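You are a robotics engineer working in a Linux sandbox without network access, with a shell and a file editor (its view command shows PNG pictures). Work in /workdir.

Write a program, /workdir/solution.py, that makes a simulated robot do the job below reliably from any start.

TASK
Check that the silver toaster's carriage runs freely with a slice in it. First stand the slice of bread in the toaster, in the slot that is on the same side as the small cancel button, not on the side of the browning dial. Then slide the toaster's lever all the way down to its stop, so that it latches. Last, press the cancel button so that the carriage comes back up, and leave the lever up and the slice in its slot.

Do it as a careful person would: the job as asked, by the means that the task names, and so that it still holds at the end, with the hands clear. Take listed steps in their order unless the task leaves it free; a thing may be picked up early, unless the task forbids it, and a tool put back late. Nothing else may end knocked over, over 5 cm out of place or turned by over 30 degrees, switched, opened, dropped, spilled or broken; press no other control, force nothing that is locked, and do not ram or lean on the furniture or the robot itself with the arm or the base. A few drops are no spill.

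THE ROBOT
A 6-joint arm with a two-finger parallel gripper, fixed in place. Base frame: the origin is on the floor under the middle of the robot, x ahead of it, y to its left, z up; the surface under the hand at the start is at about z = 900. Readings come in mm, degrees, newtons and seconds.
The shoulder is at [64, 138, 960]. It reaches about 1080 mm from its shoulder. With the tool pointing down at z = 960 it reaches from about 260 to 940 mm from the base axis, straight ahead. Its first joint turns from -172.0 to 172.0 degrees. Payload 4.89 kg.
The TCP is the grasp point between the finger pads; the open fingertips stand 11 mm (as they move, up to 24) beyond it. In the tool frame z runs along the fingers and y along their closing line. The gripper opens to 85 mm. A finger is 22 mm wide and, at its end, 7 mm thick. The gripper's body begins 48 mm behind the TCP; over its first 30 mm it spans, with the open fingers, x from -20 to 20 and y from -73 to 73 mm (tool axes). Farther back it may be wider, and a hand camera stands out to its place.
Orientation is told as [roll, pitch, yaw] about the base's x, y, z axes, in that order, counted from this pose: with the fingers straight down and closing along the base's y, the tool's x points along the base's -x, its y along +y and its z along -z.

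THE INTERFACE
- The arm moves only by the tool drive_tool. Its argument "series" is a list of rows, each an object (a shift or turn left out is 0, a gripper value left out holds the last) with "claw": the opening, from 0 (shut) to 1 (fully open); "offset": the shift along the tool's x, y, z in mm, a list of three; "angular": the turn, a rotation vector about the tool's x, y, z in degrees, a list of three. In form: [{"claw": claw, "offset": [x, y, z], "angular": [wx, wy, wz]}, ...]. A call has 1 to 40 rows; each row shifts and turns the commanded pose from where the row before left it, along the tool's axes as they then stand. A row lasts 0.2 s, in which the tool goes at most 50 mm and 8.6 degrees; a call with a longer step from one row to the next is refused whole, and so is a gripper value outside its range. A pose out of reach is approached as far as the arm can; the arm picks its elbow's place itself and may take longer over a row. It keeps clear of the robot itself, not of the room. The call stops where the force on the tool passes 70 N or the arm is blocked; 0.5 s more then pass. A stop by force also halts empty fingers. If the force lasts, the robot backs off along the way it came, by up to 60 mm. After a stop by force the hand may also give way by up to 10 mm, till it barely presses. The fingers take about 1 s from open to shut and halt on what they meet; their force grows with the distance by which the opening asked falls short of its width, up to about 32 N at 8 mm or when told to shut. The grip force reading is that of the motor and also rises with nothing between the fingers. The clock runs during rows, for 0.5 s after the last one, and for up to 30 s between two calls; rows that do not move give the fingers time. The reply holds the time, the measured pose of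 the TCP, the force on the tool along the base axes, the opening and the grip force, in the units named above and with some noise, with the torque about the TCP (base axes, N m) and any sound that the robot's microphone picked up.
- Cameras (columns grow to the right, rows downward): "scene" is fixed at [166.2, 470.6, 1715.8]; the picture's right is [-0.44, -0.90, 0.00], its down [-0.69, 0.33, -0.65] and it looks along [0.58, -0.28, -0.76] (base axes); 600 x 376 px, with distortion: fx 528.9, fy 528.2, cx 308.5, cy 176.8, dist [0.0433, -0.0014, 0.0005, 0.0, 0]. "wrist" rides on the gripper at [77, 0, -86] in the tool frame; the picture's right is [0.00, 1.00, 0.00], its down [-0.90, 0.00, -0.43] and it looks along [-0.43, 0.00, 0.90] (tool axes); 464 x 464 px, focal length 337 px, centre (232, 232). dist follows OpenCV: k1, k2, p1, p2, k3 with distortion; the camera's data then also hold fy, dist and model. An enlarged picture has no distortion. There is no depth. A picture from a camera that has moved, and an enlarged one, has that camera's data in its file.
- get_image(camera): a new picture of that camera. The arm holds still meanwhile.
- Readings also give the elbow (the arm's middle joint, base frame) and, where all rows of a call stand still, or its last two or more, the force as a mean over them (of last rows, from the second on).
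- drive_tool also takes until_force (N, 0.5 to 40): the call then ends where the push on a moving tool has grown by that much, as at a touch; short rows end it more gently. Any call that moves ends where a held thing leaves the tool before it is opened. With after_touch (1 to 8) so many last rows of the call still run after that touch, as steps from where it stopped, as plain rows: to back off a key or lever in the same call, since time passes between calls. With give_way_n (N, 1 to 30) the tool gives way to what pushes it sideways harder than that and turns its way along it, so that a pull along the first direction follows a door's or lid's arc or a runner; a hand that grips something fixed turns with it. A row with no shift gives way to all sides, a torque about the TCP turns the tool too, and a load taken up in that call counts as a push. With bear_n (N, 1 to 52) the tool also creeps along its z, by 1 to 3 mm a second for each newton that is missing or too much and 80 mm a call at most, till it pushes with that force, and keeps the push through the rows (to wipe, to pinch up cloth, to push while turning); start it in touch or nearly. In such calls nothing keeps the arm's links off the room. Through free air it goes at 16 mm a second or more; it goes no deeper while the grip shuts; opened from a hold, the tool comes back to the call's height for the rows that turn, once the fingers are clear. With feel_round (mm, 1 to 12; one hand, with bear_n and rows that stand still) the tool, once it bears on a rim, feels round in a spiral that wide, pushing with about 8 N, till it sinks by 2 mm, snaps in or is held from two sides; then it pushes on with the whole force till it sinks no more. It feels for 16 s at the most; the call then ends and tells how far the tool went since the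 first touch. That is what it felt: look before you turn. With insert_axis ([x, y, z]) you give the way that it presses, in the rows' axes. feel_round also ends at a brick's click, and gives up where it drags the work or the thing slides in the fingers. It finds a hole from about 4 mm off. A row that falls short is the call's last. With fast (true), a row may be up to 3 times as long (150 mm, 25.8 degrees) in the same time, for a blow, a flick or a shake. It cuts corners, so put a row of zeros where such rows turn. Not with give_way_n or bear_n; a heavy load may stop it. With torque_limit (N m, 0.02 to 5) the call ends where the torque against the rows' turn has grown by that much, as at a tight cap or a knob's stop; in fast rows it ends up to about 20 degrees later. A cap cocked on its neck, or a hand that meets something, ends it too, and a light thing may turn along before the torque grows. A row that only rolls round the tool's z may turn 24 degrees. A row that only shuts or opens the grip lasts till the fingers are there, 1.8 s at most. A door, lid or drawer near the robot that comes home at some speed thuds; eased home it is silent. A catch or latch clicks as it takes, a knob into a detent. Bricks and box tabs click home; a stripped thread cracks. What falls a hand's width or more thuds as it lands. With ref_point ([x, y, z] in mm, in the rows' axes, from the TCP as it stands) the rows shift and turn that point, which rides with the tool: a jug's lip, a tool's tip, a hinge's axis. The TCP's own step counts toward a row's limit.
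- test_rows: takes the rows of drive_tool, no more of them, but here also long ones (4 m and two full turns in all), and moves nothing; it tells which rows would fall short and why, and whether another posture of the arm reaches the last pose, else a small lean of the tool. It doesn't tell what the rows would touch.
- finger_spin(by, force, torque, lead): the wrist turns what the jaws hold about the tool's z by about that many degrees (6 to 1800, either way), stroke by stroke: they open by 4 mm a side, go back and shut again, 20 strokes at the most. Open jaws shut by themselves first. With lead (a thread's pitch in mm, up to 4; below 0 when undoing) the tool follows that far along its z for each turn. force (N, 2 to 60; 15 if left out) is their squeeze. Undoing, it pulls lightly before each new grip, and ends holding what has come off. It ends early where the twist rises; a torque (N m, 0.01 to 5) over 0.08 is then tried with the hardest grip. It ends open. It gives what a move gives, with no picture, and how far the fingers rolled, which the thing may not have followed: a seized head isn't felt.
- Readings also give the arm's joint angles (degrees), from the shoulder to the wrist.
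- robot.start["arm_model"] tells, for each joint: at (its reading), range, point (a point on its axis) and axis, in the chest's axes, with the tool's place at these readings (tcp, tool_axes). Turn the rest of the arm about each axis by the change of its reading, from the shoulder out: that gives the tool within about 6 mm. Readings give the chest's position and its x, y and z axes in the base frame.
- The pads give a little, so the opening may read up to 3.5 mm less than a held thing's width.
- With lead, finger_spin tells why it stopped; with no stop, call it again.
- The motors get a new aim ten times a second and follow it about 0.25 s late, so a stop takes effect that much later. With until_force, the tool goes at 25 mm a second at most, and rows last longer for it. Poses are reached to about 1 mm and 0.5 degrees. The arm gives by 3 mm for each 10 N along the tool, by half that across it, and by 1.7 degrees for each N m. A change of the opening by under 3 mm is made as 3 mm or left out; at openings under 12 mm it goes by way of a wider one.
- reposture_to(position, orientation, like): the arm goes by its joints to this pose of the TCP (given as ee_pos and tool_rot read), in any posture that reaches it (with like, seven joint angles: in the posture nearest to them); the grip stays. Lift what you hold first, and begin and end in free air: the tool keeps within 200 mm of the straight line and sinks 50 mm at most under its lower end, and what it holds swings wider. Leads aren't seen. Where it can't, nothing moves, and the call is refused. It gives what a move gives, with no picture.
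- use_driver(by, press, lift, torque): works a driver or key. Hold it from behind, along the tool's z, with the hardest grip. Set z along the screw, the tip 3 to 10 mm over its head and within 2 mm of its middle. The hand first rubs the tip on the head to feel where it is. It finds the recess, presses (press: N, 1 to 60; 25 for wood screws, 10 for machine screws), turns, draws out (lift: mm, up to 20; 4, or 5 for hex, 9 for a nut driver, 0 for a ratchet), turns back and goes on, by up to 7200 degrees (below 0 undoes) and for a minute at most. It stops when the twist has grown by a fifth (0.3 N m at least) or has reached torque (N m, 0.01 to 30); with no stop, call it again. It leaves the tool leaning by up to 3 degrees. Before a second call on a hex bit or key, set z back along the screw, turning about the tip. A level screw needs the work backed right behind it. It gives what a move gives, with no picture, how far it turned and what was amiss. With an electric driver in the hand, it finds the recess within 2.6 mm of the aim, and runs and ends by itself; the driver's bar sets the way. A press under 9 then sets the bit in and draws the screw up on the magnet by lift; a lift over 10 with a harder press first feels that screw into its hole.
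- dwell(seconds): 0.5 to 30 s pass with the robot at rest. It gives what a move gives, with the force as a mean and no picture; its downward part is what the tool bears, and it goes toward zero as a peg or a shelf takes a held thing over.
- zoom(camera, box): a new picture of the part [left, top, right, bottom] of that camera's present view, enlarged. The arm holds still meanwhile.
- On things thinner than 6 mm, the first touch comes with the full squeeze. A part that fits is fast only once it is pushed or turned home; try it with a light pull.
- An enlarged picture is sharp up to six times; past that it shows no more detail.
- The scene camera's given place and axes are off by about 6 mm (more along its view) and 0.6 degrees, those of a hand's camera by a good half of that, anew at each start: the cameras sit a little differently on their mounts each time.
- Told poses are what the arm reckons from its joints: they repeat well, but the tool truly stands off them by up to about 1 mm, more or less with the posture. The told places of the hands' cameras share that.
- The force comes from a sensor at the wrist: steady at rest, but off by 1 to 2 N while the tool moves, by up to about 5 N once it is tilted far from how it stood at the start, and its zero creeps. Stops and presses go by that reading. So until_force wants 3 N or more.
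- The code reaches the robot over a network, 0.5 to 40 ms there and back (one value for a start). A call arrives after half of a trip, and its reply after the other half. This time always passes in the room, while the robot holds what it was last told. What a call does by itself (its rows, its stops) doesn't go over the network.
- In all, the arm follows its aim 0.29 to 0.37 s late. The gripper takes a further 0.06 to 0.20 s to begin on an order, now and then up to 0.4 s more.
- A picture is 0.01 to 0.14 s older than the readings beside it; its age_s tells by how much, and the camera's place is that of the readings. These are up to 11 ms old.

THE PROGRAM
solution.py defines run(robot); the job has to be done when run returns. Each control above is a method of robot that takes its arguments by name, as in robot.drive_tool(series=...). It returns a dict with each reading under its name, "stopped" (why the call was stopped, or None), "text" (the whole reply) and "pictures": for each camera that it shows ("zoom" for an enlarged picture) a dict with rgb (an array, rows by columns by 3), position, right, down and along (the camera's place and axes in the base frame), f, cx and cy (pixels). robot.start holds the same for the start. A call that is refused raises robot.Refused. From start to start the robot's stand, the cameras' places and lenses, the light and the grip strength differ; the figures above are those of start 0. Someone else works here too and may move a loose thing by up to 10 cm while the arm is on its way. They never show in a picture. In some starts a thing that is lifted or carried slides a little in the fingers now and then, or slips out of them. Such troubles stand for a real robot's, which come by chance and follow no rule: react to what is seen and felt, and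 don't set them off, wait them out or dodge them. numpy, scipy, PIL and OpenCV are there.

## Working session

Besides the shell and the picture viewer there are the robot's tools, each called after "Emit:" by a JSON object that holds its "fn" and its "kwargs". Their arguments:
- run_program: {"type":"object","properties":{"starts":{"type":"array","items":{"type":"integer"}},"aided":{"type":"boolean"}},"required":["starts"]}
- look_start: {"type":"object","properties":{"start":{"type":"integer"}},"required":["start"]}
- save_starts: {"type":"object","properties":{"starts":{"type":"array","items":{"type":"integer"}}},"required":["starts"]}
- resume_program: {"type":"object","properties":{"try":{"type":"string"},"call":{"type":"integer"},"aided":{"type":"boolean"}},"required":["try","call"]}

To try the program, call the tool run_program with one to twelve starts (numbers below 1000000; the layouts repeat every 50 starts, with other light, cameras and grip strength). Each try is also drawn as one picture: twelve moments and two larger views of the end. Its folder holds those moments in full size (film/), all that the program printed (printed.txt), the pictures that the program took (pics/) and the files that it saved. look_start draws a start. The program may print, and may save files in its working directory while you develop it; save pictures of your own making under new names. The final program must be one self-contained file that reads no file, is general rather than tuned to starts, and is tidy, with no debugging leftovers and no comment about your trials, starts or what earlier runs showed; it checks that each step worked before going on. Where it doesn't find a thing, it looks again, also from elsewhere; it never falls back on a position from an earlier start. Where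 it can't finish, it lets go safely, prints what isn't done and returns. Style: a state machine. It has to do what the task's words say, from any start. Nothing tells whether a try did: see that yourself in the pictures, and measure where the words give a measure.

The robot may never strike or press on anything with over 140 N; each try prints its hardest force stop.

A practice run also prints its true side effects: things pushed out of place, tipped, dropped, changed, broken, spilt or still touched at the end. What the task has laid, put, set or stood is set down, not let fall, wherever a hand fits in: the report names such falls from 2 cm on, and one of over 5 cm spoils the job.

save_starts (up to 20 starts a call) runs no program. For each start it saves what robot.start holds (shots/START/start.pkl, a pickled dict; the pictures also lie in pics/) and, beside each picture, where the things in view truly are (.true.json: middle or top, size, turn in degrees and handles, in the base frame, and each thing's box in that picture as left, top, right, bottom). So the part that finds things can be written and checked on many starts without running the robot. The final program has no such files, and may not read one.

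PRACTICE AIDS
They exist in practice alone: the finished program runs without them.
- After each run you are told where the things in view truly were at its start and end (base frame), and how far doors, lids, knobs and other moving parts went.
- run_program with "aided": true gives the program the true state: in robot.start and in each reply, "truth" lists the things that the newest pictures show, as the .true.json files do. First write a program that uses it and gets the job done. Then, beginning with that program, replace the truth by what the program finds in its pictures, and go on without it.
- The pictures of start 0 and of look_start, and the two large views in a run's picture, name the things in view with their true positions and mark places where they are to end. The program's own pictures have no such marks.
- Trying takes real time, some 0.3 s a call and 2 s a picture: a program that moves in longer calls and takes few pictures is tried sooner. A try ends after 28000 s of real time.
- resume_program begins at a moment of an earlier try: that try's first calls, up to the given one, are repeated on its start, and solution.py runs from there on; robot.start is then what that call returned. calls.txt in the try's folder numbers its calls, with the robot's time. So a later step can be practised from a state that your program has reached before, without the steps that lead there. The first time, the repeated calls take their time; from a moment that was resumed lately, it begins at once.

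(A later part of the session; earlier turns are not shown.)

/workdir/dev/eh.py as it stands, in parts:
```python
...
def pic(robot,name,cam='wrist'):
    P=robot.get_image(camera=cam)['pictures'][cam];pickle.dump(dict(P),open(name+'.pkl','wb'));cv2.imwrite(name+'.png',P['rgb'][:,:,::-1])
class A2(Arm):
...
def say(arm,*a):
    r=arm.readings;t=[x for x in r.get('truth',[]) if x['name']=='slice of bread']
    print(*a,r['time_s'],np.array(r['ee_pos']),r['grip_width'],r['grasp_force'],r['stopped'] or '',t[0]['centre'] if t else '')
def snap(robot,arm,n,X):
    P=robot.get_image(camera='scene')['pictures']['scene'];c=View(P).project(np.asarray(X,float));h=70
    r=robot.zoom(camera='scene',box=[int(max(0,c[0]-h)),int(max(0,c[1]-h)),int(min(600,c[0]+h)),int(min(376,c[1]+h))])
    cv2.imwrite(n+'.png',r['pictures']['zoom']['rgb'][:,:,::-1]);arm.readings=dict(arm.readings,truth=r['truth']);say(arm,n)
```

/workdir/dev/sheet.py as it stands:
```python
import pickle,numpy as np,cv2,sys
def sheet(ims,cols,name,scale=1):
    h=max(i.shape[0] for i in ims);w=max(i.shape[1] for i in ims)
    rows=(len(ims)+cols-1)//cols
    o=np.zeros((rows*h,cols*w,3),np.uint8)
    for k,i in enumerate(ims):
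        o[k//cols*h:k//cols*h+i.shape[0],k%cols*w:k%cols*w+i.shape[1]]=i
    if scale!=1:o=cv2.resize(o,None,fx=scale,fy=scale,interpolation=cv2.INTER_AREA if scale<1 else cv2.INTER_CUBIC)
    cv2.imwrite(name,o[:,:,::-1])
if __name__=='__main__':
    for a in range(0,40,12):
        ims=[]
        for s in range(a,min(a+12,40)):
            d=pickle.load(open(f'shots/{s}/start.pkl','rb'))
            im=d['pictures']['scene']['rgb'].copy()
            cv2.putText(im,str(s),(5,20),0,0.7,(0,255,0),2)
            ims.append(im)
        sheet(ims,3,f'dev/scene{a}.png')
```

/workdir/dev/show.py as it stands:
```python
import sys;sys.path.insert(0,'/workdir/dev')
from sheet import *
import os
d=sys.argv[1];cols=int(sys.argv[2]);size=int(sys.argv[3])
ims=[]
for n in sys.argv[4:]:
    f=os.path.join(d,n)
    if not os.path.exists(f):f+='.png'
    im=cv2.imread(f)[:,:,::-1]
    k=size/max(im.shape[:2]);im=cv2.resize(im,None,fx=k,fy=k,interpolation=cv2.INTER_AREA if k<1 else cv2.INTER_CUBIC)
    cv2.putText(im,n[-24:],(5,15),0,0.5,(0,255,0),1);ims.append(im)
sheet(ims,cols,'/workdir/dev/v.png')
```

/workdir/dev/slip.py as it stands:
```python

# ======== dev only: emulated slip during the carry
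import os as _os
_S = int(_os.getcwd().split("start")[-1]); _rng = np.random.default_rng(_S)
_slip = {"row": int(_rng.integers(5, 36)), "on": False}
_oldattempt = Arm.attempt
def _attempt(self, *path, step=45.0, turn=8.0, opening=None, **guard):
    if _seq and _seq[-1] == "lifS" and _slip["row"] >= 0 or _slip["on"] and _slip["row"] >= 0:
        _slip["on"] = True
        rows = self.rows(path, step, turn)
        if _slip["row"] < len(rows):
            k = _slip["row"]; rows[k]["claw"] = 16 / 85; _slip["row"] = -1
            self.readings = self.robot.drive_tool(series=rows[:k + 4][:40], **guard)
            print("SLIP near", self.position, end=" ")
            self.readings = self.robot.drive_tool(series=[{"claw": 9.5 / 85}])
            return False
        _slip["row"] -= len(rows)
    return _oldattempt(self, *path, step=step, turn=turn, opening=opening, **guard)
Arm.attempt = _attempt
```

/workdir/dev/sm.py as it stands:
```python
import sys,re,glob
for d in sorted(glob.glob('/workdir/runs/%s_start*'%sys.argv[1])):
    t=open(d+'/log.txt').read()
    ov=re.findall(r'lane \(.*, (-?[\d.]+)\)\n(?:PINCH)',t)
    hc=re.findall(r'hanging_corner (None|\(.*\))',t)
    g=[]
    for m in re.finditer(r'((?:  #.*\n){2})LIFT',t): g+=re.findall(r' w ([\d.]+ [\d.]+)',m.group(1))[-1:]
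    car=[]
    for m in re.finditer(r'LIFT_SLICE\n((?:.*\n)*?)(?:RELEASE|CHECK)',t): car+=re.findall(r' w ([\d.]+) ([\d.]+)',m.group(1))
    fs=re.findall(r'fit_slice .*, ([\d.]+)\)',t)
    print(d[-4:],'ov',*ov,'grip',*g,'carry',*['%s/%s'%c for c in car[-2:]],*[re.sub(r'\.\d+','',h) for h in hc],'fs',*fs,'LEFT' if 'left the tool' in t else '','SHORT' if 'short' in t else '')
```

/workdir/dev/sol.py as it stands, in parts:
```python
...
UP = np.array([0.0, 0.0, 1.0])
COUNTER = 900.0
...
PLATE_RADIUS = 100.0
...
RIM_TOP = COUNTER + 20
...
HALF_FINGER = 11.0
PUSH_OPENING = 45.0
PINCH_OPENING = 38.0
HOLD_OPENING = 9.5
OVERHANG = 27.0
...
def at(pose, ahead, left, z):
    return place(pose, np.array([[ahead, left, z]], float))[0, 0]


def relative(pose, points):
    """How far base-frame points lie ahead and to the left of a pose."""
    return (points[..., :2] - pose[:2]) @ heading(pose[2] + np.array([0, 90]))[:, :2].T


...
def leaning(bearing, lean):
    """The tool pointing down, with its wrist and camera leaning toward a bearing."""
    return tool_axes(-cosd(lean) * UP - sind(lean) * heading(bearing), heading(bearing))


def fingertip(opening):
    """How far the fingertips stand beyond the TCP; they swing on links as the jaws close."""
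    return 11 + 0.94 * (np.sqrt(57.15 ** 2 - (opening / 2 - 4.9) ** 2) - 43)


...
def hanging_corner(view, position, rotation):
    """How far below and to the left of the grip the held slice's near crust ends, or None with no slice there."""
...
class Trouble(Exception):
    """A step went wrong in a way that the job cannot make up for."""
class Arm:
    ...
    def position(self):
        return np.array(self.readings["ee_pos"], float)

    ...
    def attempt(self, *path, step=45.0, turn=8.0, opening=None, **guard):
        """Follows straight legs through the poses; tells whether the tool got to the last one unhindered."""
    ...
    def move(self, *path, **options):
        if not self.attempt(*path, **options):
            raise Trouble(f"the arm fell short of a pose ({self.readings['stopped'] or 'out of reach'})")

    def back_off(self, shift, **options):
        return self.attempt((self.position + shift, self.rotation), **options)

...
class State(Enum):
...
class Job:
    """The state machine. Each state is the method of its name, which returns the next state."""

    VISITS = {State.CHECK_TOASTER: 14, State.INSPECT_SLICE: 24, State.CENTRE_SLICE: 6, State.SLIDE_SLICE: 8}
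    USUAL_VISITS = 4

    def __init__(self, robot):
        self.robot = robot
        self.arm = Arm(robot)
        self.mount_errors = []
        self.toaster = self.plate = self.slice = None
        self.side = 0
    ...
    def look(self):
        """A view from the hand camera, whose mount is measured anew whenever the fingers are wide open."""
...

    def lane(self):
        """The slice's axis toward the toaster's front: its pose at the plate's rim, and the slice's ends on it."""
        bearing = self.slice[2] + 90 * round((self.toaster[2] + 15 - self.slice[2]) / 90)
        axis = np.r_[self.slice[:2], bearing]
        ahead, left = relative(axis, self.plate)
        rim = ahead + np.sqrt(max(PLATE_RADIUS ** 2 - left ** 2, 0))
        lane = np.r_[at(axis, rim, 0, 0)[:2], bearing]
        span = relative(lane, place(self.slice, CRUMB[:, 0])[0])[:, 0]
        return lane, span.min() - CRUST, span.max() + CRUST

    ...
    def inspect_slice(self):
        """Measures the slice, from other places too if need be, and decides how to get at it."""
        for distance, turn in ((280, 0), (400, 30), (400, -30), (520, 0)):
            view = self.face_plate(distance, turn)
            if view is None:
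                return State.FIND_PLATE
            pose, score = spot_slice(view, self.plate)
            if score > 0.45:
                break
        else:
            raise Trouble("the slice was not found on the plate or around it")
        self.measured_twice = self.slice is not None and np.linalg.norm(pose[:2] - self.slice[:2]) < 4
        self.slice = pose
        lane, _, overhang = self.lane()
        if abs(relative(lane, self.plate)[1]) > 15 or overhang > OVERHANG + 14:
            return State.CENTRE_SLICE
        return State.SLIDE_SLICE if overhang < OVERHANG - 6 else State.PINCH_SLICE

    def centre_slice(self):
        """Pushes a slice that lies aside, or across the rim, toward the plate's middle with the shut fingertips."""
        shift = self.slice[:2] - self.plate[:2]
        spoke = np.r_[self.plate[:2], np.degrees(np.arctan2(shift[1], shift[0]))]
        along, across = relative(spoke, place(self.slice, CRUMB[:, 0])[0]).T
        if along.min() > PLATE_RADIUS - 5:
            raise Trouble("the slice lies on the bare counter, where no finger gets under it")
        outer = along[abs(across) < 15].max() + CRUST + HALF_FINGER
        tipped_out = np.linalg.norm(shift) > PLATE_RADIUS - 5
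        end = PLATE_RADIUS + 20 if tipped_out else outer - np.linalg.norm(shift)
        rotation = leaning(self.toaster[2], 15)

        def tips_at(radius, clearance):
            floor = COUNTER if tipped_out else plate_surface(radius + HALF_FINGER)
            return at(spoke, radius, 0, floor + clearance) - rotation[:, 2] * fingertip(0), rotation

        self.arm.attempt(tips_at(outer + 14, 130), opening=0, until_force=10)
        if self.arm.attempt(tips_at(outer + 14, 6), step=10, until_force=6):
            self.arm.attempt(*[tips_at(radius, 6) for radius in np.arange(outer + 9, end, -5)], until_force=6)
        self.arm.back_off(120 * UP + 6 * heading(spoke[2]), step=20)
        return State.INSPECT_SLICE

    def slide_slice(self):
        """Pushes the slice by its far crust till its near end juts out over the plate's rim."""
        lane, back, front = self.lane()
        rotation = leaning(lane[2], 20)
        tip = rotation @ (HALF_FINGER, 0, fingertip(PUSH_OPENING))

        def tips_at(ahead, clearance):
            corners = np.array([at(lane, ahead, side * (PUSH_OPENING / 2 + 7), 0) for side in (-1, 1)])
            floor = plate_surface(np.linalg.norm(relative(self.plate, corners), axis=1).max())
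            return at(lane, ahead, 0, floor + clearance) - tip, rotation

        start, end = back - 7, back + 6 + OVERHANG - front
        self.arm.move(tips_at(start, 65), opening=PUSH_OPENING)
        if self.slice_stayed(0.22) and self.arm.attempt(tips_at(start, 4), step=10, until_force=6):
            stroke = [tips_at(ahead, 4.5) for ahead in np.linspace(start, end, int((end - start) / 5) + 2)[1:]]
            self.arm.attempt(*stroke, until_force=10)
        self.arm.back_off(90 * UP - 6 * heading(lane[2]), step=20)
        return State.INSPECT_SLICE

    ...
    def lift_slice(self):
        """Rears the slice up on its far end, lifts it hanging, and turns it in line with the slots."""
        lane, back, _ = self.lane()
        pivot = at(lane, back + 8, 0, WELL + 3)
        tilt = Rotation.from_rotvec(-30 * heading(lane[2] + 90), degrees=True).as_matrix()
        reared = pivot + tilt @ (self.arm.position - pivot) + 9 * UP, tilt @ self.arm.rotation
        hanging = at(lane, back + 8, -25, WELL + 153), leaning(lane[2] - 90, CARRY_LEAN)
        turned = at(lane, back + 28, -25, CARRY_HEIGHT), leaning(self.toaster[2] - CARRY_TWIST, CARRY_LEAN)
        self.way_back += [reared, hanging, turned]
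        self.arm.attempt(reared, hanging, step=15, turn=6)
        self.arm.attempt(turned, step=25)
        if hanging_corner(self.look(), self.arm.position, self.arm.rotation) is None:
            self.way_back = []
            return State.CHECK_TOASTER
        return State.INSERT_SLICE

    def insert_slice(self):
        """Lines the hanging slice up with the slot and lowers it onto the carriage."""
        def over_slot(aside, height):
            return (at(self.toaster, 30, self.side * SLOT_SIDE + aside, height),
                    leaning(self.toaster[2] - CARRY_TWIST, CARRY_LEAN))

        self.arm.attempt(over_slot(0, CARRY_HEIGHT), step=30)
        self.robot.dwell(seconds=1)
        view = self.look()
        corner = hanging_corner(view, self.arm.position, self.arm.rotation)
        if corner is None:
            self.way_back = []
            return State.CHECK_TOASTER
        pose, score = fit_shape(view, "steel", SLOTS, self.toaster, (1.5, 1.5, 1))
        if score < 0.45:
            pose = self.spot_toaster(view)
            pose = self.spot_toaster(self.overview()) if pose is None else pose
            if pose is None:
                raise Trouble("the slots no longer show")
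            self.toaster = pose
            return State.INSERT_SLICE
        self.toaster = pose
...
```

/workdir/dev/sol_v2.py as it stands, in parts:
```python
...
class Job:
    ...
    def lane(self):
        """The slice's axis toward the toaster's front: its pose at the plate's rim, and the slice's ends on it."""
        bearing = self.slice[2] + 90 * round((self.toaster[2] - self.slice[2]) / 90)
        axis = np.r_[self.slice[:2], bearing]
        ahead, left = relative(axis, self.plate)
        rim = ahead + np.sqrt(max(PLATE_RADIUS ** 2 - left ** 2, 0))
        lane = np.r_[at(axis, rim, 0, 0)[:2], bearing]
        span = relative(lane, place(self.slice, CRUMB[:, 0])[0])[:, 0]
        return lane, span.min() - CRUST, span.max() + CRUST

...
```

```bash
cd /workdir; for s in 303 308; do echo == $s; grep -n "" runs/034_start$s/log.txt | sed -n '62,125p' | cut -c1-150; done; ls runs/034_start303 runs/034_start303/film
```

```text
== 303
62:  #26 t 32.0 [ 753.7  103.5 1030. ] F [ 2.2 -0.6  1.1] w 37.6 0.1 [-12, 22, 0, 116, 193, 62, 73]  
63:  #27 p10 wrist
64:    fit_slice ([838.5 132.8 226.   -5.   21. ], 0.63)
65:  #28 t 36.3 [754.3 102.6 939.8] F [ 2.1 -0.7  1. ] w 37.6 0.1 [-12, 33, 0, 118, 206, 62, 72]  
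66:  #29 t 39.5 [796.1 119.6 952.7] F [ 2.  -0.7  0.5] w 37.6 0.0 [-9, 35, 0, 110, 201, 64, 74]  
67:  #30 t 40.9 [790.5 117.1 942.8] F [ 2.5 -0.7  1.1] w 13.6 0.1 [-10, 35, 0, 111, 203, 64, 74]  
68:  #31 t 41.9 [789.6 116.4 943. ] F [ 2.3 -0.3  0.9] w 6.0 5.6 [-10, 35, 0, 111, 203, 64, 74]  
69:  #32 t 42.9 [789.6 116.4 943. ] F [ 2.4 -0.3  1.1] w 5.2 4.9 [-10, 35, 0, 111, 203, 64, 74]  
70:  #33 t 43.7 [789.6 116.4 943. ] F [ 2.3 -0.6  0.9] w 5.2 4.3 [-10, 35, 0, 111, 203, 64, 74]  
71:  #34 t 44.7 [789.6 116.4 943. ] F [ 2.2 -0.6  1. ] w 4.8 4.1 [-10, 35, 0, 111, 203, 64, 74]  
72:LIFT_SLICE
73:    lane ([821.6 113.2 225.2], -88.54, 25.96)
74:  #35 t 48.1 [ 860.9  188.6 1059.6] F [ 0.  -0.3 -0.1] w 4.4 3.1 [10, 40, 0, 54, 110, 110, 52]  
75:  #36 t 50.3 [ 850.8  177.9 1198.3] F [ 0.6 -0.4 -0.1] w 15.9 0.1 [1, 30, 0, 52, 107, 84, -14]  
76:  #37 t 51.3 [ 850.7  177.8 1198.4] F [ 0.7 -0.5 -0.1] w 10.0 0.0 [1, 30, 0, 52, 107, 84, -14]  
77:  #38 p11 wrist
78:    hanging_corner None
79:CHECK_TOASTER
80:  #40 t 54.0 [ 617.8  277.6 1243.6] F [ 0.6 -0.2  0.4] w 85.2 0.0 [10, 8, 0, 71, 93, 81, -33]  
81:  #41 p12 wrist
82:    fit_mount_error ([1.6 4.  2.3], 0.91)
83:    sweep steel ([801. 461.  45.], 0.79)
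84:    fit_shape steel ([802.7 461.8 224.5], 0.77)
85:    knob_height 1070.00
86:    filled_slot 0
87:FIND_PLATE
88:  #42 p13 scene
89:    sweep dark ([888.  188.  224.5], 0.82)
90:  #44 t 57.8 [ 776.9   79.5 1214.8] F [ 0.   0.  -0.2] w 85.2 0.1 [-6, 31, 0, 40, 74, 86, -50]  
91:  #45 p14 wrist
92:    fit_mount_error ([1.6 4.1 2.4], 0.86)
93:    sweep dark ([894.  182.  224.5], 0.85)
94:    fit_shape dark ([892.5 183.9 224.5], 0.80)
95:INSPECT_SLICE
96:  #47 t 60.4 [ 834.5  124.  1084.8] F [0.1 0.1 0.4] w 85.2 0.0 [-2, 39, 0, 47, 89, 87, -46]  
97:  #48 p15 wrist
98:    fit_mount_error ([1.5 4.  2.1], 0.85)
99:    sweep dark ([891.  182.  224.5], 0.84)
100:    fit_shape dark ([892.9 184.1 224.5], 0.81)
101:    sweep crust ([876. 242.  90.], 0.60)
102:    fit_slice ([876.  248.8  87.5 -14.5   6.8], 0.60)
103:    fit_slice ([873.2 237.2  92.   11.5  17.7], 0.44)
104:    lane ([868.9  87.  267.5], -217.93, -103.43)
105:CENTRE_SLICE
106:  #49 t 71.7 [ 848.9  329.9 1072.5] F [ 0.4 -0.5 -0.3] w 0.0 29.3 [11, 44, 0, 42, 99, 82, -32]  
107:  #50 t 73.5 [ 849.6  328.7 1050.5] F [ 1.5 -0.8  0.2] w 0.0 28.6 [11, 44, 0, 46, 103, 82, -32] stopped in row 4: the force on the tool changed by
108:  #51 t 75.5 [ 847.9  334.9 1171.5] F [0.5 0.2 0. ] w 0.0 28.6 [12, 50, 0, 16, 80, 82, -32]  
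109:INSPECT_SLICE
110:  #53 t 77.4 [ 834.8  126.9 1083.6] F [-0.1 -0.1 -0.1] w 85.2 0.1 [-2, 39, 0, 47, 89, 87, -46]  
111:  #54 p16 wrist
112:    fit_mount_error ([1.6 4.1 2.3], 0.89)
113:    sweep dark ([891.  182.  224.5], 0.83)
114:    fit_shape dark ([891.6 182.9 224.5], 0.81)
115:    sweep crust ([876. 242.  90.], 0.62)
116:    fit_slice ([874.8 246.5  89.  -12.5   6.7], 0.61)
117:    fit_slice ([873.2 238.8  89.    4.   14.5], 0.47)
118:    lane ([871.9  84.9 269. ], -217.64, -103.14)
119:CENTRE_SLICE
120:  #55 t 88.2 [ 847.5  326.3 1073.3] F [ 0.4 -0.3 -0.2] w 0.0 29.4 [11, 44, 0, 43, 99, 82, -32]  
121:  #56 t 90.3 [ 849.1  325.4 1047. ] F [ 1.8 -2.5  0.3] w 0.0 29.3 [11, 44, 0, 47, 103, 81, -32] stopped in row 4: the force on the tool changed by
122:  #57 t 92.4 [ 845.2  332.8 1166.9] F [ 0.4 -0.4 -0.1] w 0.0 29.6 [12, 48, 0, 21, 82, 82, -32]  
123:INSPECT_SLICE
124:  #59 t 94.9 [ 834.4  126.2 1084.5] F [ 0.1  0.1 -0.4] w 84.8 0.0 [-2, 39, 0, 47, 89, 87, -46]  
125:  #60 p17 wrist
== 308
62:  #27 t 39.4 [787.9 115.3 943.6] F [-1.2  1.1  1.1] w 13.6 0.0 [-10, 35, 0, 112, 203, 63, 74]  
63:  #28 t 40.5 [787.9 115.3 943.6] F [-1.2  0.9  1.3] w 10.0 1.9 [-10, 35, 0, 112, 203, 63, 74]  
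64:  #29 t 41.5 [787.9 115.3 943.6] F [-1.2  1.1  0.8] w 10.0 1.1 [-10, 35, 0, 112, 203, 63, 74]  
65:  #30 t 42.3 [787.9 115.3 943.6] F [-1.   1.4  1.3] w 10.0 1.2 [-10, 35, 0, 112, 203, 63, 74]  
66:  #31 t 43.4 [787.9 115.3 943.6] F [-1.2  1.1  0.7] w 9.6 1.3 [-10, 35, 0, 112, 203, 63, 74]  
67:LIFT_SLICE
68:    lane ([820.3 112.4 225.5], -85.22, 29.28)
69:  #32 t 46.6 [ 856.6  184.6 1059.7] F [ 0.  -0.5 -1. ] w 9.6 1.4 [10, 39, 0, 56, 110, 110, 51]  
70:  #33 t 49.4 [ 842.1  170.9 1250.2] F [-1.  -0.2  0.3] w 9.6 0.7 [-2, 33, 0, 40, 91, 73, -40]  
71:  #34 p10 wrist
72:    hanging_corner (96.00, 5.44)
73:INSERT_SLICE
74:  #35 t 50.9 [ 811.4  275.7 1250.8] F [-0.6  0.   0.9] w 15.6 0.0 [6, 32, 0, 42, 94, 76, -32]  thud
75:  #36 t 52.0 [ 811.5  275.6 1250.5] F [-0.8 -0.3  0.3] w 9.6 0.1 [6, 32, 0, 42, 94, 76, -32]  
76:  #37 t 53.5 [ 811.5  275.6 1250.5] F [-1.1 -0.3  0.4] w 9.6 0.1 [6, 32, 0, 42, 94, 76, -32]  
77:  #38 p11 wrist
78:    hanging_corner (27.00, 16.44)
79:    fit_shape steel ([799.7 460.8 225.5], 0.69)
80:  #39 t 62.2 [ 755.3  464.4 1249.6] F [-0.3  0.2  0.4] w 9.6 0.1 [22, 38, 0, 31, 93, 83, -17]  
81:  #40 t 68.1 [ 755.5  464.4 1124. ] F [-0.9  0.1  0.9] w 9.6 0.2 [22, 34, 0, 57, 115, 83, -17]  
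82:  #41 p12 wrist
83:    hanging_corner None
84:RELEASE_SLICE
85:  #42 t 70.0 [ 755.5  464.4 1124.1] F [-0.9  0.   0.7] w 85.2 0.1 [22, 34, 0, 57, 115, 83, -17]  
86:  #43 t 71.0 [ 755.5  464.4 1124.1] F [-0.9  0.1  0.6] w 85.2 0.1 [22, 34, 0, 57, 115, 83, -17]  
87:  #44 t 72.2 [ 755.3  464.2 1149.2] F [-0.4  0.3  0.2] w 85.2 0.0 [22, 34, 0, 53, 111, 83, -17]  
88:  #45 p13 wrist
89:    fit_mount_error ([-5.4  1.2  5. ], 0.59)
90:    clinging_side 0
91:  #46 t 73.5 [ 734.5  442.8 1183.2] F [-0.1 -0.1  0.4] w 85.2 0.1 [21, 30, 0, 55, 108, 82, -18]  
92:CHECK_TOASTER
93:  #48 t 75.3 [ 613.1  270.6 1244. ] F [-0.7 -0.1  0.3] w 85.2 0.0 [10, 7, 0, 73, 93, 80, -35]  
94:  #49 p14 wrist
95:    fit_mount_error ([-5.   4.4 -0.6], 0.65)
96:    sweep steel ([798. 461.  45.], 0.93)
97:    fit_shape steel ([798.2 461.8 225.6], 0.95)
98:    knob_height 1072.00
99:    filled_slot 0
100:FIND_PLATE
101:  #50 p15 scene
102:    sweep dark ([876.  197.  225.6], 0.72)
103:  #52 t 79.3 [ 767.6   85.9 1214.9] F [ 0.1 -0.1 -0.1] w 85.2 0.0 [-5, 30, 0, 42, 75, 87, -51]  
104:  #53 p16 wrist
105:    fit_mount_error ([-5.5  2.3  4.2], 0.80)
106:    sweep dark ([888.  185.  225.6], 0.81)
107:    fit_shape dark ([889.1 184.4 225.6], 0.82)
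108:INSPECT_SLICE
109:  #55 t 81.1 [ 831.8  126.6 1085.3] F [-0.6 -1.1 -0.5] w 85.2 0.2 [-2, 38, 0, 48, 89, 87, -47]  
110:  #56 p17 wrist
111:    fit_mount_error ([-5.5  2.6  3.5], 0.86)
112:    sweep dark ([894.  185.  225.6], 0.81)
113:    fit_shape dark ([889.9 184.4 225.6], 0.82)
114:    sweep crust ([768. 275. 315.], 0.46)
115:    fit_slice ([768.2 277.5 317.2   3.   -3.7], 0.42)
116:    fit_slice ([768.2 276.5 317.2   4.   -2.5], 0.41)
117:  #58 t 84.8 [ 845.6   52.4 1187.4] F [-1.3 -0.4  0.1] w 85.2 0.0 [-7, 54, 0, 3, 57, 85, -83]  
118:  #59 p18 wrist
119:    fit_mount_error ([-5.5  2.7  3.5], 0.86)
120:    sweep dark ([891.  182.  225.6], 0.82)
121:    fit_shape dark ([890.2 182.8 225.6], 0.86)
122:    sweep crust ([783.  257.  127.5], 0.46)
123:    fit_slice ([783.  252.  129.5  14.2   7. ], 0.42)
124:    fit_slice ([777.5 265.2 129.8  19.8  -8. ], 0.58)
125:    lane ([803.6 286.9 219.8], -19.69, 87.56)
runs/034_start303:
calls.txt
film
film.png
log.txt
p01.pkl
p01.png
p02.pkl
p02.png
p03.pkl
p03.png
p04.pkl
p04.png
p05.pkl
p05.png
p06.pkl
p06.png
p07.pkl
p07.png
p08.pkl
p08.png
p09.pkl
p09.png
p10.pkl
p10.png
p11.pkl
p11.png
p12.pkl
p12.png
p13.pkl
p13.png
p14.pkl
p14.png
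p15.pkl
p15.png
p16.pkl
p16.png
p17.pkl
p17.png
p18.pkl
p18.png
p19.pkl
p19.png
p20.pkl
p20.png
p21.pkl
p21.png
pics
printed.txt
solution.py

runs/034_start303/film:
00_0s.png
01_6s.png
02_12s.png
03_25s.png
04_39s.png
05_50s.png
06_72s.png
07_88s.png
08_106s.png
09_123s.png
10_159s.png
11_174s.png
```

```bash
cd /workdir; python3 - <<'E'
import cv2,numpy as np
ims=[cv2.imread(p) for p in ['runs/034_start303/p15.png','runs/034_start308/p18.png','runs/034_start303/p13.png','runs/034_start308/p15.png']]
ims=[cv2.resize(i,(int(i.shape[1]*460/i.shape[0]),460)) for i in ims]
a=np.hstack(ims[:2]);b=np.hstack(ims[2:]);w=max(a.shape[1],b.shape[1])
pad=lambda x:np.pad(x,((0,0),(0,w-x.shape[1]),(0,0)))
cv2.imwrite('dev/v.png',np.vstack([pad(a),pad(b)]))
E
```

```text
(no output)
```

View /workdir/dev/v.png

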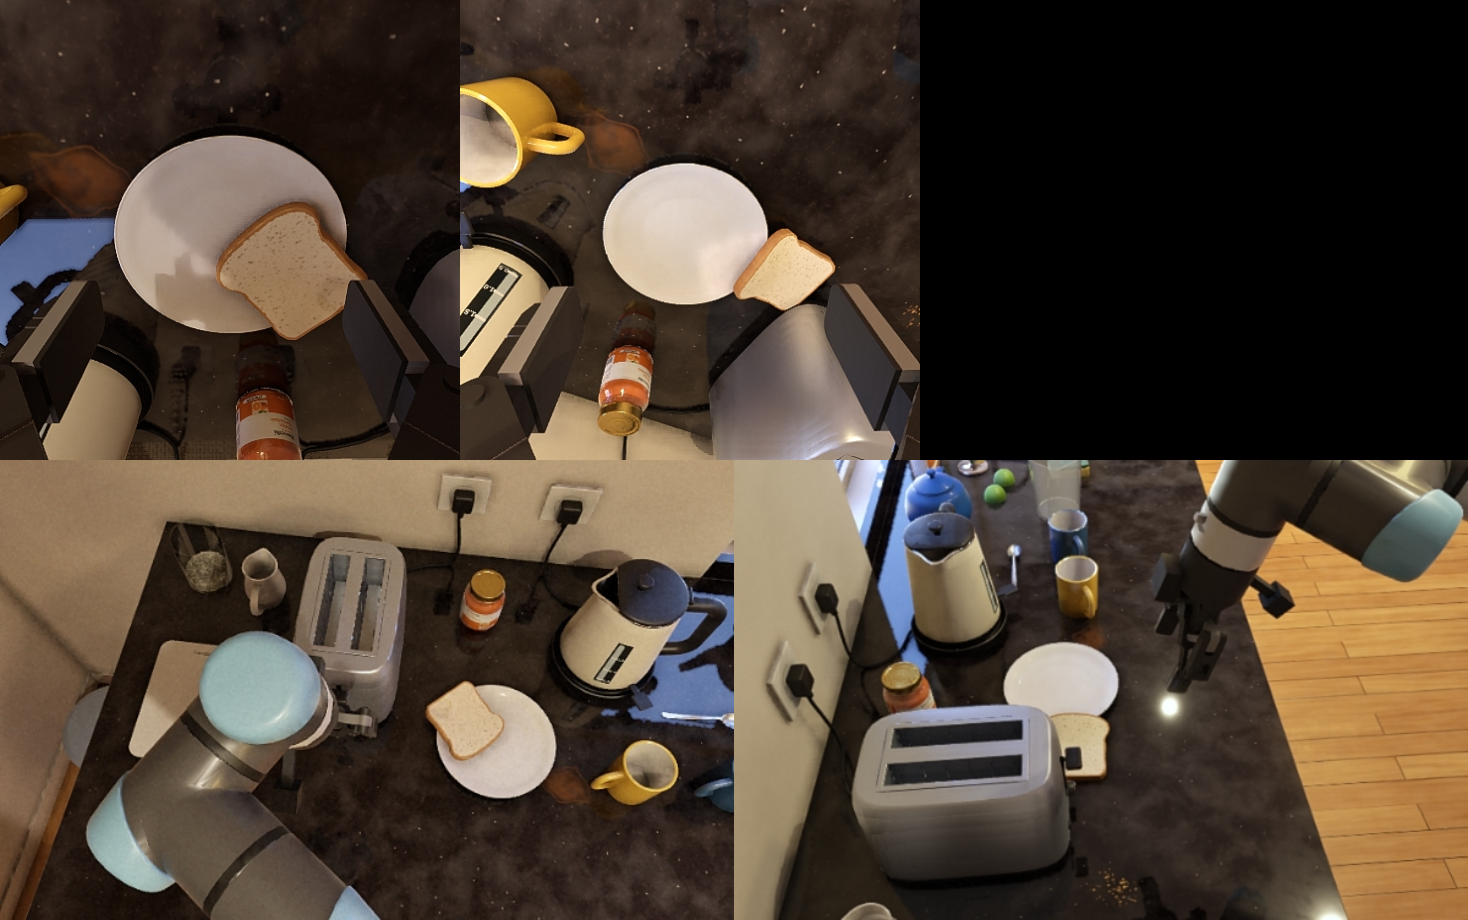

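```bash
cd /workdir; ls runs | awk -F_ '{a[$1]=a[$1]" "substr($2,6)} END{for(k in a) print k, a[k]}' | sort; python3 dev/sm.py 028; python3 dev/sm.py 030; cat dev/eh.py; sed -n 1,60p dev/kin.py; cat dev/k2.py | head -50
```

```text
004  0
005  41
006  41
007  41
008  100 101 102 103 104 105
009  104
010  104
011  106 107 108 109 110 111 112 113 114 115 116 117
012  110
013  110 200 201
014  202 203 204 205 206 207 208 209 210 211
015  207
016  207
017  207
018  203
019  212 213 214 215 216 217 218 219 220 221 222 223
020  216
021  216
022  216
023  216
024  216
025  223
026  223
027  223
028  212 216 223 224 225 226
029  212
030  227 228 229 230 231 232 233 234 235 236 237 238
031  224
032  224
033  224
034  300 301 302 303 308 310
t212 ov 27.77 grip 9.2 1.4 carry 9.2/1.0 9.2/1.6 (94, 5) (95, 4) (65, 13) fs 0.78 0.38 0.79 0.48  
t216 ov 31.09 grip 6.0 1.4 carry 5.6/0.9 5.6/1.8 (97, 5) (98, 6) (62, 7) fs 0.78 0.41 0.77 0.47 LEFT 
t223 ov 30.83 grip 8.0 1.7 carry 8.0/2.1 8.0/1.4 (99, 4) (99, 4) (63, 4) fs 0.79 0.39 0.79 0.39  
t224 ov 32.24 grip 9.1 1.9 carry 9.1/1.0 9.1/1.7 (100, 3) (101, 4) (67, 4) fs 0.84 0.43 0.81 0.42  
t225 ov 27.78 grip 9.2 1.8 carry 9.2/1.4 9.2/1.5 (91, 4) (93, 4) (46, 3) fs 0.78 0.37 0.81 0.61  
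t226 ov 27.64 grip 9.7 1.2 carry 9.7/1.0 9.7/1.2 (92, 5) (93, 5) (60, 7) fs 0.68 0.36 0.73 0.42  
t227 ov 28.39 grip 9.5 1.5 carry 9.5/1.5 9.5/0.9 (91, 4) (92, 3) (58, 5) fs 0.80 0.40 0.80 0.51  
t228 ov 26.49 grip 9.6 1.1 carry 9.6/1.4 9.6/1.8 (96, 4) (96, 5) (46, 6) fs 0.77 0.40 0.80 0.57  
t229 ov 27.00 grip 10.1 2.2 carry 10.1/1.5 10.1/0.7 (93, 5) (95, 5) (58, 7) fs 0.81 0.41 0.81 0.63  
t230 ov 27.55 grip 9.1 2.2 carry 9.1/1.3 9.1/1.5 (95, 4) (95, 4) (55, 6) fs 0.83 0.41 0.85 0.59  
t231 ov 26.41 grip 9.9 0.9 carry 9.9/1.2 9.9/1.3 (96, 5) (97, 4) (71, 11) fs 0.78 0.33 0.79 0.46  
t232 ov 30.12 grip 9.2 2.1 carry 9.2/1.2 9.2/1.3 (94, 5) (96, 5) (64, 5) fs 0.82 0.40 0.81 0.50  
t233 ov 27.07 grip 9.6 1.5 carry 9.6/0.7 9.6/1.2 (97, 4) (98, 4) (67, 4) fs 0.78 0.42 0.80 0.55 LEFT 
t234 ov 30.42 grip 9.4 1.8 carry 9.4/1.7 9.4/1.7 (96, 4) (96, 4) (58, 6) fs 0.70 0.38 0.74 0.46  
t235 ov 28.17 grip 9.2 1.7 carry 9.2/1.8 9.2/1.2 (89, 4) (90, 3) (60, 4) fs 0.78 0.36 0.80 0.56  
t236 ov 24.94 grip 9.7 1.6 carry 9.7/0.9 9.7/1.6 (96, 4) (96, 3) (65, 6) fs 0.82 0.40 0.83 0.55  
t237 ov 27.95 grip 9.4 1.5 carry 9.1/1.1 9.1/1.4 (93, 4) (94, 2) (62, 5) fs 0.75 0.35 0.77 0.49  
t238 ov 28.71 grip 9.6 1.2 carry 9.6/1.2 9.6/2.1 (96, 3) (94, 4) (45, 5) fs 0.86 0.42 0.85 0.52  

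import pickle
np.set_printoptions(precision=1, suppress=True, linewidth=220)
def pic(robot,name,cam='wrist'):
    P=robot.get_image(camera=cam)['pictures'][cam];pickle.dump(dict(P),open(name+'.pkl','wb'));cv2.imwrite(name+'.png',P['rgb'][:,:,::-1])
class A2(Arm):
    def __init__(s,robot): s.robot=robot;s.readings=robot.start;s.root=np.array([60,0,960.])
def say(arm,*a):
    r=arm.readings;t=[x for x in r.get('truth',[]) if x['name']=='slice of bread']
    print(*a,r['time_s'],np.array(r['ee_pos']),r['grip_width'],r['grasp_force'],r['stopped'] or '',t[0]['centre'] if t else '')
def snap(robot,arm,n,X):
    P=robot.get_image(camera='scene')['pictures']['scene'];c=View(P).project(np.asarray(X,float));h=70
    r=robot.zoom(camera='scene',box=[int(max(0,c[0]-h)),int(max(0,c[1]-h)),int(min(600,c[0]+h)),int(min(376,c[1]+h))])
    cv2.imwrite(n+'.png',r['pictures']['zoom']['rgb'][:,:,::-1]);arm.readings=dict(arm.readings,truth=r['truth']);say(arm,n)
class Kin:
    def __init__(s,start):
        m=start['arm_model'];s.at=np.array(m['at']);s.lim=np.array(m['range']);s.pt=np.array(m['point']);s.ax=np.array(m['axis'])
        s.tcp=np.array(m['tcp']);s.R=np.array(m['tool_axes']).T;s.o=np.array(start['chest position'])
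        s.J=[i for i in range(7) if np.linalg.norm(s.ax[i])>.5]
    def fk(s,q):
        R=np.eye(3);t=s.o.copy();pts=[];axs=[]
        for i in s.J:
            pts.append(R@s.pt[i]+t);axs.append(R@s.ax[i])
            Ri=cv2.Rodrigues(unit(s.ax[i])*np.radians(q[i]-s.at[i]))[0]
            t=t+R@(s.pt[i]-Ri@s.pt[i]);R=R@Ri
        return R@s.tcp+t,R@s.R,np.array(pts),np.array(axs)
    def ik(s,p,R,q):
        q=np.array(q,float)
        for it in range(100):
            a,Ra,pts,axs=s.fk(q)
            e=np.r_[p-a,300*cv2.Rodrigues(R@Ra.T)[0].ravel()]
            n=np.linalg.norm(e)
            if n<.05:break
            J=np.r_[np.cross(axs,a-pts).T,300*axs.T]
            dq=J.T@np.linalg.solve(J@J.T+100*np.eye(6),e*min(1,80/n))
            q[s.J]+=np.degrees(dq);q[3]=max(q[3],2)
        return q,n
import sys;sys.path.insert(0,'dev')
exec(open('dev/base.py').read());exec(open('dev/kin.py').read())
import sol
from sol import at,leaning
st=pickle.load(open('shots/0/start.pkl','rb'));K=Kin(st);q0=[22, 36, 0, 41, 101, 83, -16]
for T in [(800,461,225),(830,491,225)]:
  for lean in (25,30,35):
    out=[]
    for h in (1215,1235,1250,1265,1280):
        q,e=K.ik(at(np.array(T,float),30,-28,h),leaning(220,lean),q0);out.append((h,int(q[3]),round(e)))
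    print(T,lean,out)
for P in [(891,184,225),(891,113,225),(960,254,225)]:
    out=[]
    for h in (1215,1250,1265):
        q,e=K.ik(at(np.array(P,float),100-90+28,-25,h),leaning(220,25),q0);out.append((h,int(q[3]),round(e)))
    print(P,out)
```

```bash
cd /workdir; grep -n -B6 -A8 "left the tool" runs/030_start233/log.txt | cut -c1-220; grep -n -B6 -A8 "left the tool" runs/028_start216/log.txt | cut -c1-220; grep -l "left the tool" runs/*/log.txt; cat runs/030_start233/printed.txt
```

```text
55-  #23 t 27.4 [ 753.   104.8 1030.9] F [-0.1 -1.9 -1.8] w 38.0 0.0 [-12, 21, 0, 116, 193, 63, 73]  
56-  #24 p09 wrist
57-    fit_slice ([838.  133.2 225.8  -3.5  22.3], 0.55)
58-  #25 t 31.7 [753.2 104.3 940.2] F [-0.4 -2.2 -1.5] w 38.0 0.1 [-12, 32, 0, 118, 206, 63, 73]  
59-  #26 t 35.0 [796.4 118.2 952.9] F [-0.4 -2.2 -2. ] w 38.0 0.2 [-9, 35, 0, 110, 201, 65, 75]  
60-  #27 t 36.4 [788.8 115.7 943. ] F [-0.3 -2.2 -1.6] w 13.9 0.0 [-10, 35, 0, 111, 203, 65, 74]  
61:  #28 t 37.8 [789.  116.3 943. ] F [-0.5 -2.1 -1.6] w 9.9 2.5 [-10, 35, 0, 111, 203, 65, 74] stopped in row 1: the held thing left the tool; the commanded pose is now the measured one 
62-  #29 t 38.8 [789.  116.3 943. ] F [-0.2 -2.1 -1.8] w 9.6 1.2 [-10, 35, 0, 111, 203, 65, 74]  
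63-  #30 t 39.6 [789.  116.4 943. ] F [-0.5 -1.9 -1.6] w 9.6 1.3 [-10, 35, 0, 111, 203, 65, 74]  
64-  #31 t 40.7 [789.  116.4 943. ] F [-0.3 -1.9 -1.8] w 9.6 1.5 [-10, 35, 0, 111, 203, 65, 74]  
65-LIFT_SLICE
66-    lane ([821.2 112.6 224.8], -87.43, 27.07)
67-  #32 t 44.0 [ 858.8  186.4 1060.1] F [-0.7 -0.6 -1.5] w 9.6 1.0 [10, 40, 0, 55, 110, 110, 52]  
68-  #33 t 46.8 [ 831.2  156.  1250.5] F [-0.2 -0.9 -1.2] w 9.6 1.1 [-4, 30, 0, 43, 92, 73, -40]  
69-  #34 p10 wrist
55-  #23 t 28.6 [ 752.7   30.2 1032. ] F [-1.1 -1.   1.3] w 37.6 0.0 [-21, 20, 0, 116, 188, 55, 66]  
56-  #24 p09 wrist
57-    fit_slice ([836.8  58.8 226.2  -3.   19. ], 0.47)
58-  #25 t 33.0 [753.7  30.1 939.6] F [-1.6 -1.3  0.8] w 37.6 0.0 [-20, 32, 0, 118, 202, 56, 66]  
59-  #26 t 36.1 [795.1  45.8 953.5] F [-1.4 -1.1  0.2] w 37.6 0.0 [-17, 34, 0, 111, 198, 58, 68]  
60-  #27 t 37.6 [788.7  43.2 943.3] F [-0.8 -0.8  0.7] w 13.6 0.0 [-18, 34, 0, 112, 200, 57, 69]  
61:  #28 t 39.3 [788.7  43.3 943.2] F [-1.6 -0.9  0.7] w 11.2 0.1 [-18, 34, 0, 112, 200, 58, 69] stopped in row 1: the held thing left the tool; the commanded pose is now the measured one 
62-  #29 t 41.1 [788.7  43.3 943.2] F [-1.1 -0.4  0.6] w 10.0 0.2 [-18, 34, 0, 112, 200, 58, 69]  
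63-  #30 t 42.0 [788.7  43.3 943.2] F [-1.3 -1.   0.4] w 10.0 0.0 [-18, 34, 0, 112, 200, 58, 69]  
64-  #31 t 43.1 [788.7  43.3 943.2] F [-1.4 -0.9  0.8] w 10.0 0.1 [-18, 34, 0, 112, 200, 58, 69]  
65-  #32 t 44.4 [788.7  43.3 943.2] F [-1.5 -0.8  0.7] w 6.0 1.6 [-18, 34, 0, 112, 200, 58, 69]  
66-  #33 t 45.5 [788.7  43.3 943.2] F [-0.9 -0.8  0.7] w 6.0 1.5 [-18, 34, 0, 112, 200, 58, 69]  
67-  #34 t 46.3 [788.7  43.3 943.2] F [-1.1 -0.7  0.5] w 6.0 1.5 [-18, 34, 0, 112, 200, 58, 69]  
68-  #35 t 47.4 [788.7  43.3 943.2] F [-1.3 -0.7  0.7] w 6.0 1.4 [-18, 34, 0, 112, 200, 58, 69]  
69-LIFT_SLICE
runs/019_start216/log.txt
runs/019_start223/log.txt
runs/028_start216/log.txt
runs/030_start233/log.txt
Done: the slice stands in the cancel-side slot; the lever latched and came back up on cancel.
finT cheT finP insS sliS insS pinS lifS insS relS cheT latL cheT preC cheT
```

```bash
cd /workdir; sed -n 44,52p runs/034_start303/calls.txt | cut -c1-150; sed -n 56,62p runs/034_start308/calls.txt | cut -c1-150
cat > dev/e_drag.py <<'E'

def run(robot):
    arm=A2(robot)
    plate=np.array([892.9,184.1,224.5]); sl=np.array([876.,248.8,87.5]); 
    rot=leaning(224.5,15); op=30
    def tips(xy,z): return np.r_[xy[:2],z]-rot[:,2]*fingertip(op),rot
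    arm.attempt(tips(sl,1000),opening=op); say(arm,'above')
    arm.attempt(tips(sl,945),step=15); say(arm,'near')
    arm.attempt(tips(sl,905),step=2,until_force=3); say(arm,'touch',arm.readings['contact_force'])
    snap(robot,arm,'a',np.r_[sl[:2],920])
    d=np.r_[plate[:2]-sl[:2],0]
    for k in range(2):
        arm.attempt((arm.position+d/2,rot),step=3,bear_n=3); say(arm,'drag',arm.readings['contact_force'])
        snap(robot,arm,'b%d'%k,np.r_[sl[:2],920])
    arm.back_off(120*UP,step=20)
    snap(robot,arm,'c',np.r_[sl[:2],920]); pic(robot,'w')
E
cat dev/sol.py dev/eh.py dev/e_drag.py > solution.py
```

```text
44 57.8 s drive_tool
45 57.8 s get_image
46 58.1 s test_rows
47 60.4 s drive_tool
48 60.4 s get_image
49 71.7 s drive_tool
50 73.5 s drive_tool
51 75.5 s drive_tool
52 75.6 s test_rows
56 81.1 s get_image
57 83.3 s test_rows
58 84.8 s drive_tool
59 84.8 s get_image
60 101.4 s drive_tool
61 107.0 s drive_tool
62 111.8 s drive_tool
```

Emit:
{"fn": "resume_program", "kwargs": {"try": "034_start303", "call": 48, "aided": true}}

```text
start 303: the program ran to its end; ended at 75 s after 15 calls; force stops 0; side effects: toaster lever was not taken as far as it goes; picture: runs/035_start303/film.png
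truly, at the start (base frame, mm): slice of bread middle [890.0, 183.0, 913.0]; left toaster slot top [781.0, 481.0, 1020.0], turned 45.0 degrees; toaster lever middle [778.0, 439.0, 1026.0], slid to -0.0 (shut 0.0, open 76.0); toaster cancel button middle [682.0, 386.0, 938.0], slid to -0.0 (shut 0.0, open 2.0)
truly, at the end (base frame, mm): slice of bread middle [890.0, 181.0, 913.0]; left toaster slot top [781.0, 481.0, 1020.0], turned 45.0 degrees; toaster lever middle [778.0, 439.0, 1026.0], slid to -0.0 (shut 0.0, open 76.0); toaster cancel button middle [682.0, 386.0, 938.0], slid to -0.0 (shut 0.0, open 2.0); side plate middle [891.0, 184.0, 910.0], turned -45.0 degrees; yellow mug middle [1001.0, 8.0, 948.0], turned 155.0 degrees; toaster browning dial middle [722.0, 341.0, 938.0], turned to 100.0 degrees (shut 0.0, open 250.0); lid middle [1039.0, 389.0, 999.0], turned -45.0 degrees; kettle lid middle [1157.0, 188.0, 1115.0], turned to -0.0 degrees (shut 0.0, open 82.0); orange marmalade jar middle [1039.0, 389.0, 951.0], turned -45.0 degrees; kettle switch middle [1125.0, 82.0, 938.0], turned to 0.0 degrees (shut 0.0, open 14.0); kettle middle [1176.0, 167.0, 1014.0], turned -45.0 degrees; kettle base middle [1154.0, 190.0, 911.0], turned -45.0 degrees; toaster middle [800.0, 461.0, 995.0], turned -45.0 degrees; kettle base cord middle [1200.0, 348.0, 938.0]; kettle base plug middle [1214.0, 394.0, 1070.0], turned -45.0 degrees
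truly, parts that move: toaster lever slides from 0 (shut) to 76 (open) mm: -0 at the start, -0 to -0 on the way, -0 at the end; toaster cancel button slides from 0 (shut) to 2 (open) mm: -0 at the start, -0 to -0 on the way, -0 at the end; toaster browning dial turns from 0 (shut) to 250 (open) degrees: 100 at the start, 100 to 100 on the way, 100 at the end; kitchen scale tare button slides from 0 (shut) to 2 (open) mm: -0 at the start, -0 to -0 on the way, -0 at the end; kettle lid turns from 0 (shut) to 82 (open) degrees: -0 at the start, -0 to -0 on the way, -0 at the end; kettle switch turns from 0 (shut) to 14 (open) degrees: 0 at the start, 0 to 0 on the way, 0 at the end; top wide drawer slides from 0 (shut) to 360 (open) mm: 0 at the start, 0 to 0 on the way, 0 at the end
above 61.8 [ 871.1  245.4 1021.9] 30.8 0.1  [872.0, 241.0, 919.0]
near 63.2 [871.9 244.2 967.6] 30.8 0.2  [872.0, 241.0, 919.0]
touch [0.3, 0.0, 2.1] 66.8 [872.  244.  943.4] 30.8 0.2 stopped in row 15: the force on the tool changed by as much as was asked; the commanded pose now lies on the row's line, as far along as the tool got [872.0, 240.0, 919.0]
a 66.8 [872.  244.  943.4] 30.8 0.2 stopped in row 15: the force on the tool changed by as much as was asked; the commanded pose now lies on the row's line, as far along as the tool got [872.0, 240.0, 919.0]
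drag [0.5, 0.7, 1.9] 69.8 [882.2 213.3 937.1] 30.8 1.1  [882.0, 211.0, 914.0]
b0 69.8 [882.2 213.3 937.1] 30.8 1.1  [882.0, 211.0, 914.0]
drag [-0.1, 1.5, 3.9] 72.9 [891.5 182.5 934.8] 30.8 0.3  [891.0, 181.0, 913.0]
b1 72.9 [891.5 182.5 934.8] 30.8 0.3  [891.0, 181.0, 913.0]
c 74.9 [ 891.3  182.4 1052.4] 30.8 0.0  [890.0, 181.0, 913.0]
```

```bash
cd /workdir; python3 dev/show.py runs/035_start303 3 400 a b0 b1 c w
```

```text
(no output)
```

View /workdir/dev/v.png

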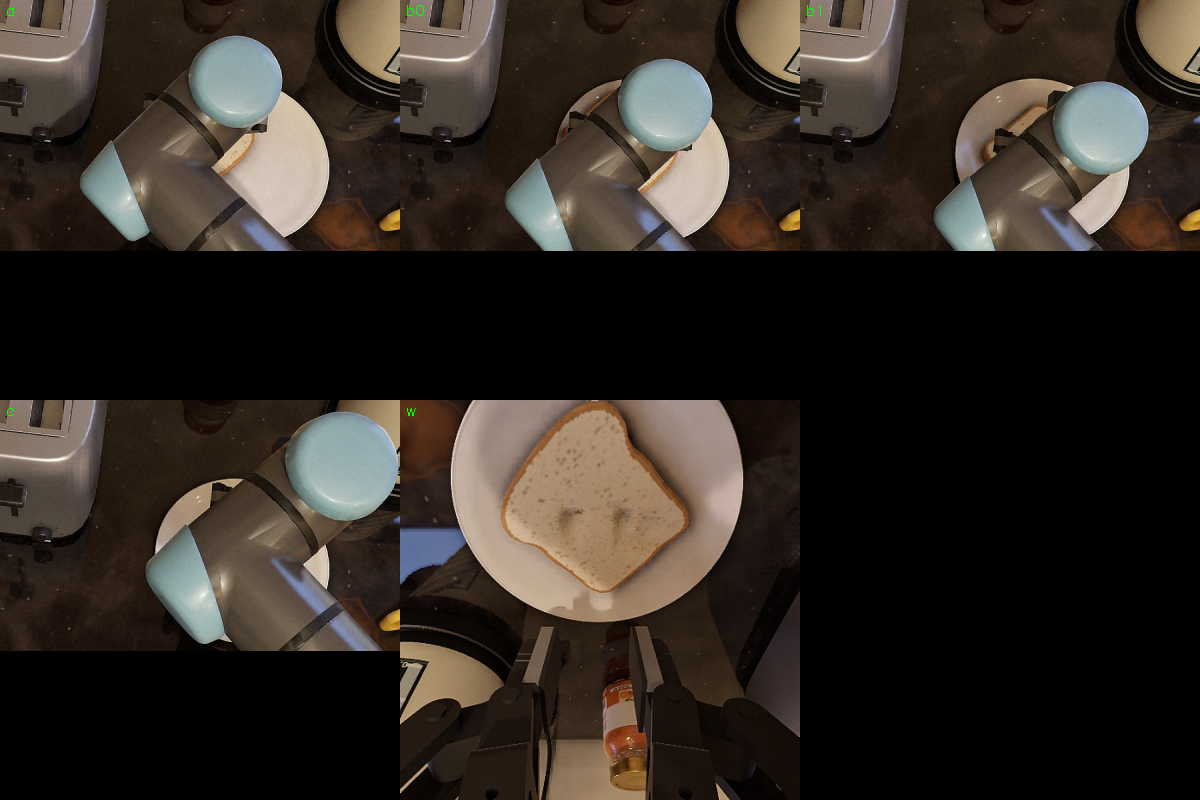

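```bash
cd /workdir; python3 - <<'E'
s=open('dev/sol.py').read()
a=s.index("    def centre_slice(self):"); b=s.index("    def slide_slice(self):")
s=s[:a]+'''    def centre_slice(self):
        """Drags a slice that lies aside or askew to the plate's middle, with the fingertips resting on it."""
        to_middle = relative(self.slice, self.plate)
        if np.linalg.norm(to_middle) > PLATE_RADIUS + 50:
            raise Trouble("the slice lies on the bare counter, where no finger gets under it")
        turn = self.toaster[2] - self.lane()[0][2]

        def tips_at(share, height):
            pose = self.slice[:3] + share * np.r_[self.plate[:2] - self.slice[:2], turn]
            rotation = leaning(self.toaster[2] + (share - 0.5) * turn, 15)
            return at(pose, *0.2 * to_middle, height) - rotation[:, 2] * fingertip(DRAG_OPENING), rotation

        self.arm.move(tips_at(0, RIM_TOP + 80), opening=DRAG_OPENING)
        if self.arm.attempt(tips_at(0, RIM_TOP + 32), step=10, until_force=6):
            idle = self.robot.dwell(seconds=0.5)["contact_force"][2]
            self.arm.attempt(tips_at(0, COUNTER + 5), step=2, until_force=3)
            height = RIM_TOP + self.arm.position[2] - tips_at(0, RIM_TOP)[0][2]
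            self.arm.attempt(tips_at(1, height), step=4, turn=3, bear_n=max(idle + 2, 1))
        self.arm.back_off(100 * UP, step=20)
        return State.INSPECT_SLICE

'''+s[b:]
s=s.replace("PUSH_OPENING = 45.0\n","DRAG_OPENING = 40.0\nPUSH_OPENING = 45.0\n")
s=s.replace("90 * round((self.toaster[2] + 15 - self.slice[2]) / 90)","90 * round((self.toaster[2] - self.slice[2]) / 90)")
s=s.replace("""        if abs(relative(lane, self.plate)[1]) > 15 or overhang > OVERHANG + 14:
""","""        aside, askew = abs(relative(lane, self.plate)[1]), abs(lane[2] - self.toaster[2])
        if aside > 15 or askew > 15 or overhang > OVERHANG + 14:
""")
s=s.replace('''    def lane(self):
''','''    def carried_corner(self, view):
        """The hanging slice's corner as hanging_corner gives it, or None if the slice has left the hand."""
        corner = hanging_corner(view, self.arm.position, self.arm.rotation)
        if corner is None or corner[0] < 55:
            self.way_back = []
            return None
        return corner

    def lane(self):
''')
s=s.replace('''        if hanging_corner(self.look(), self.arm.position, self.arm.rotation) is None:
            self.way_back = []
            return State.CHECK_TOASTER
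        return State.INSERT_SLICE
''','''        return State.INSERT_SLICE if self.carried_corner(self.look()) else State.CHECK_TOASTER
''')
s=s.replace('''        corner = hanging_corner(view, self.arm.position, self.arm.rotation)
        if corner is None:
            self.way_back = []
            return State.CHECK_TOASTER
''','''        corner = self.carried_corner(view)
        if corner is None:
            return State.CHECK_TOASTER
''')
s=s.replace("State.INSPECT_SLICE: 24, State.CENTRE_SLICE: 6, State.SLIDE_SLICE: 8}","State.INSPECT_SLICE: 24, State.SLIDE_SLICE: 8}")
open('dev/sol.py','w').write(s)
E
cat dev/sol.py dev/trace.py dev/slip.py > solution.py; python3 -c "import ast;ast.parse(open('/workdir/solution.py').read())"
```

```text
(no output)
```

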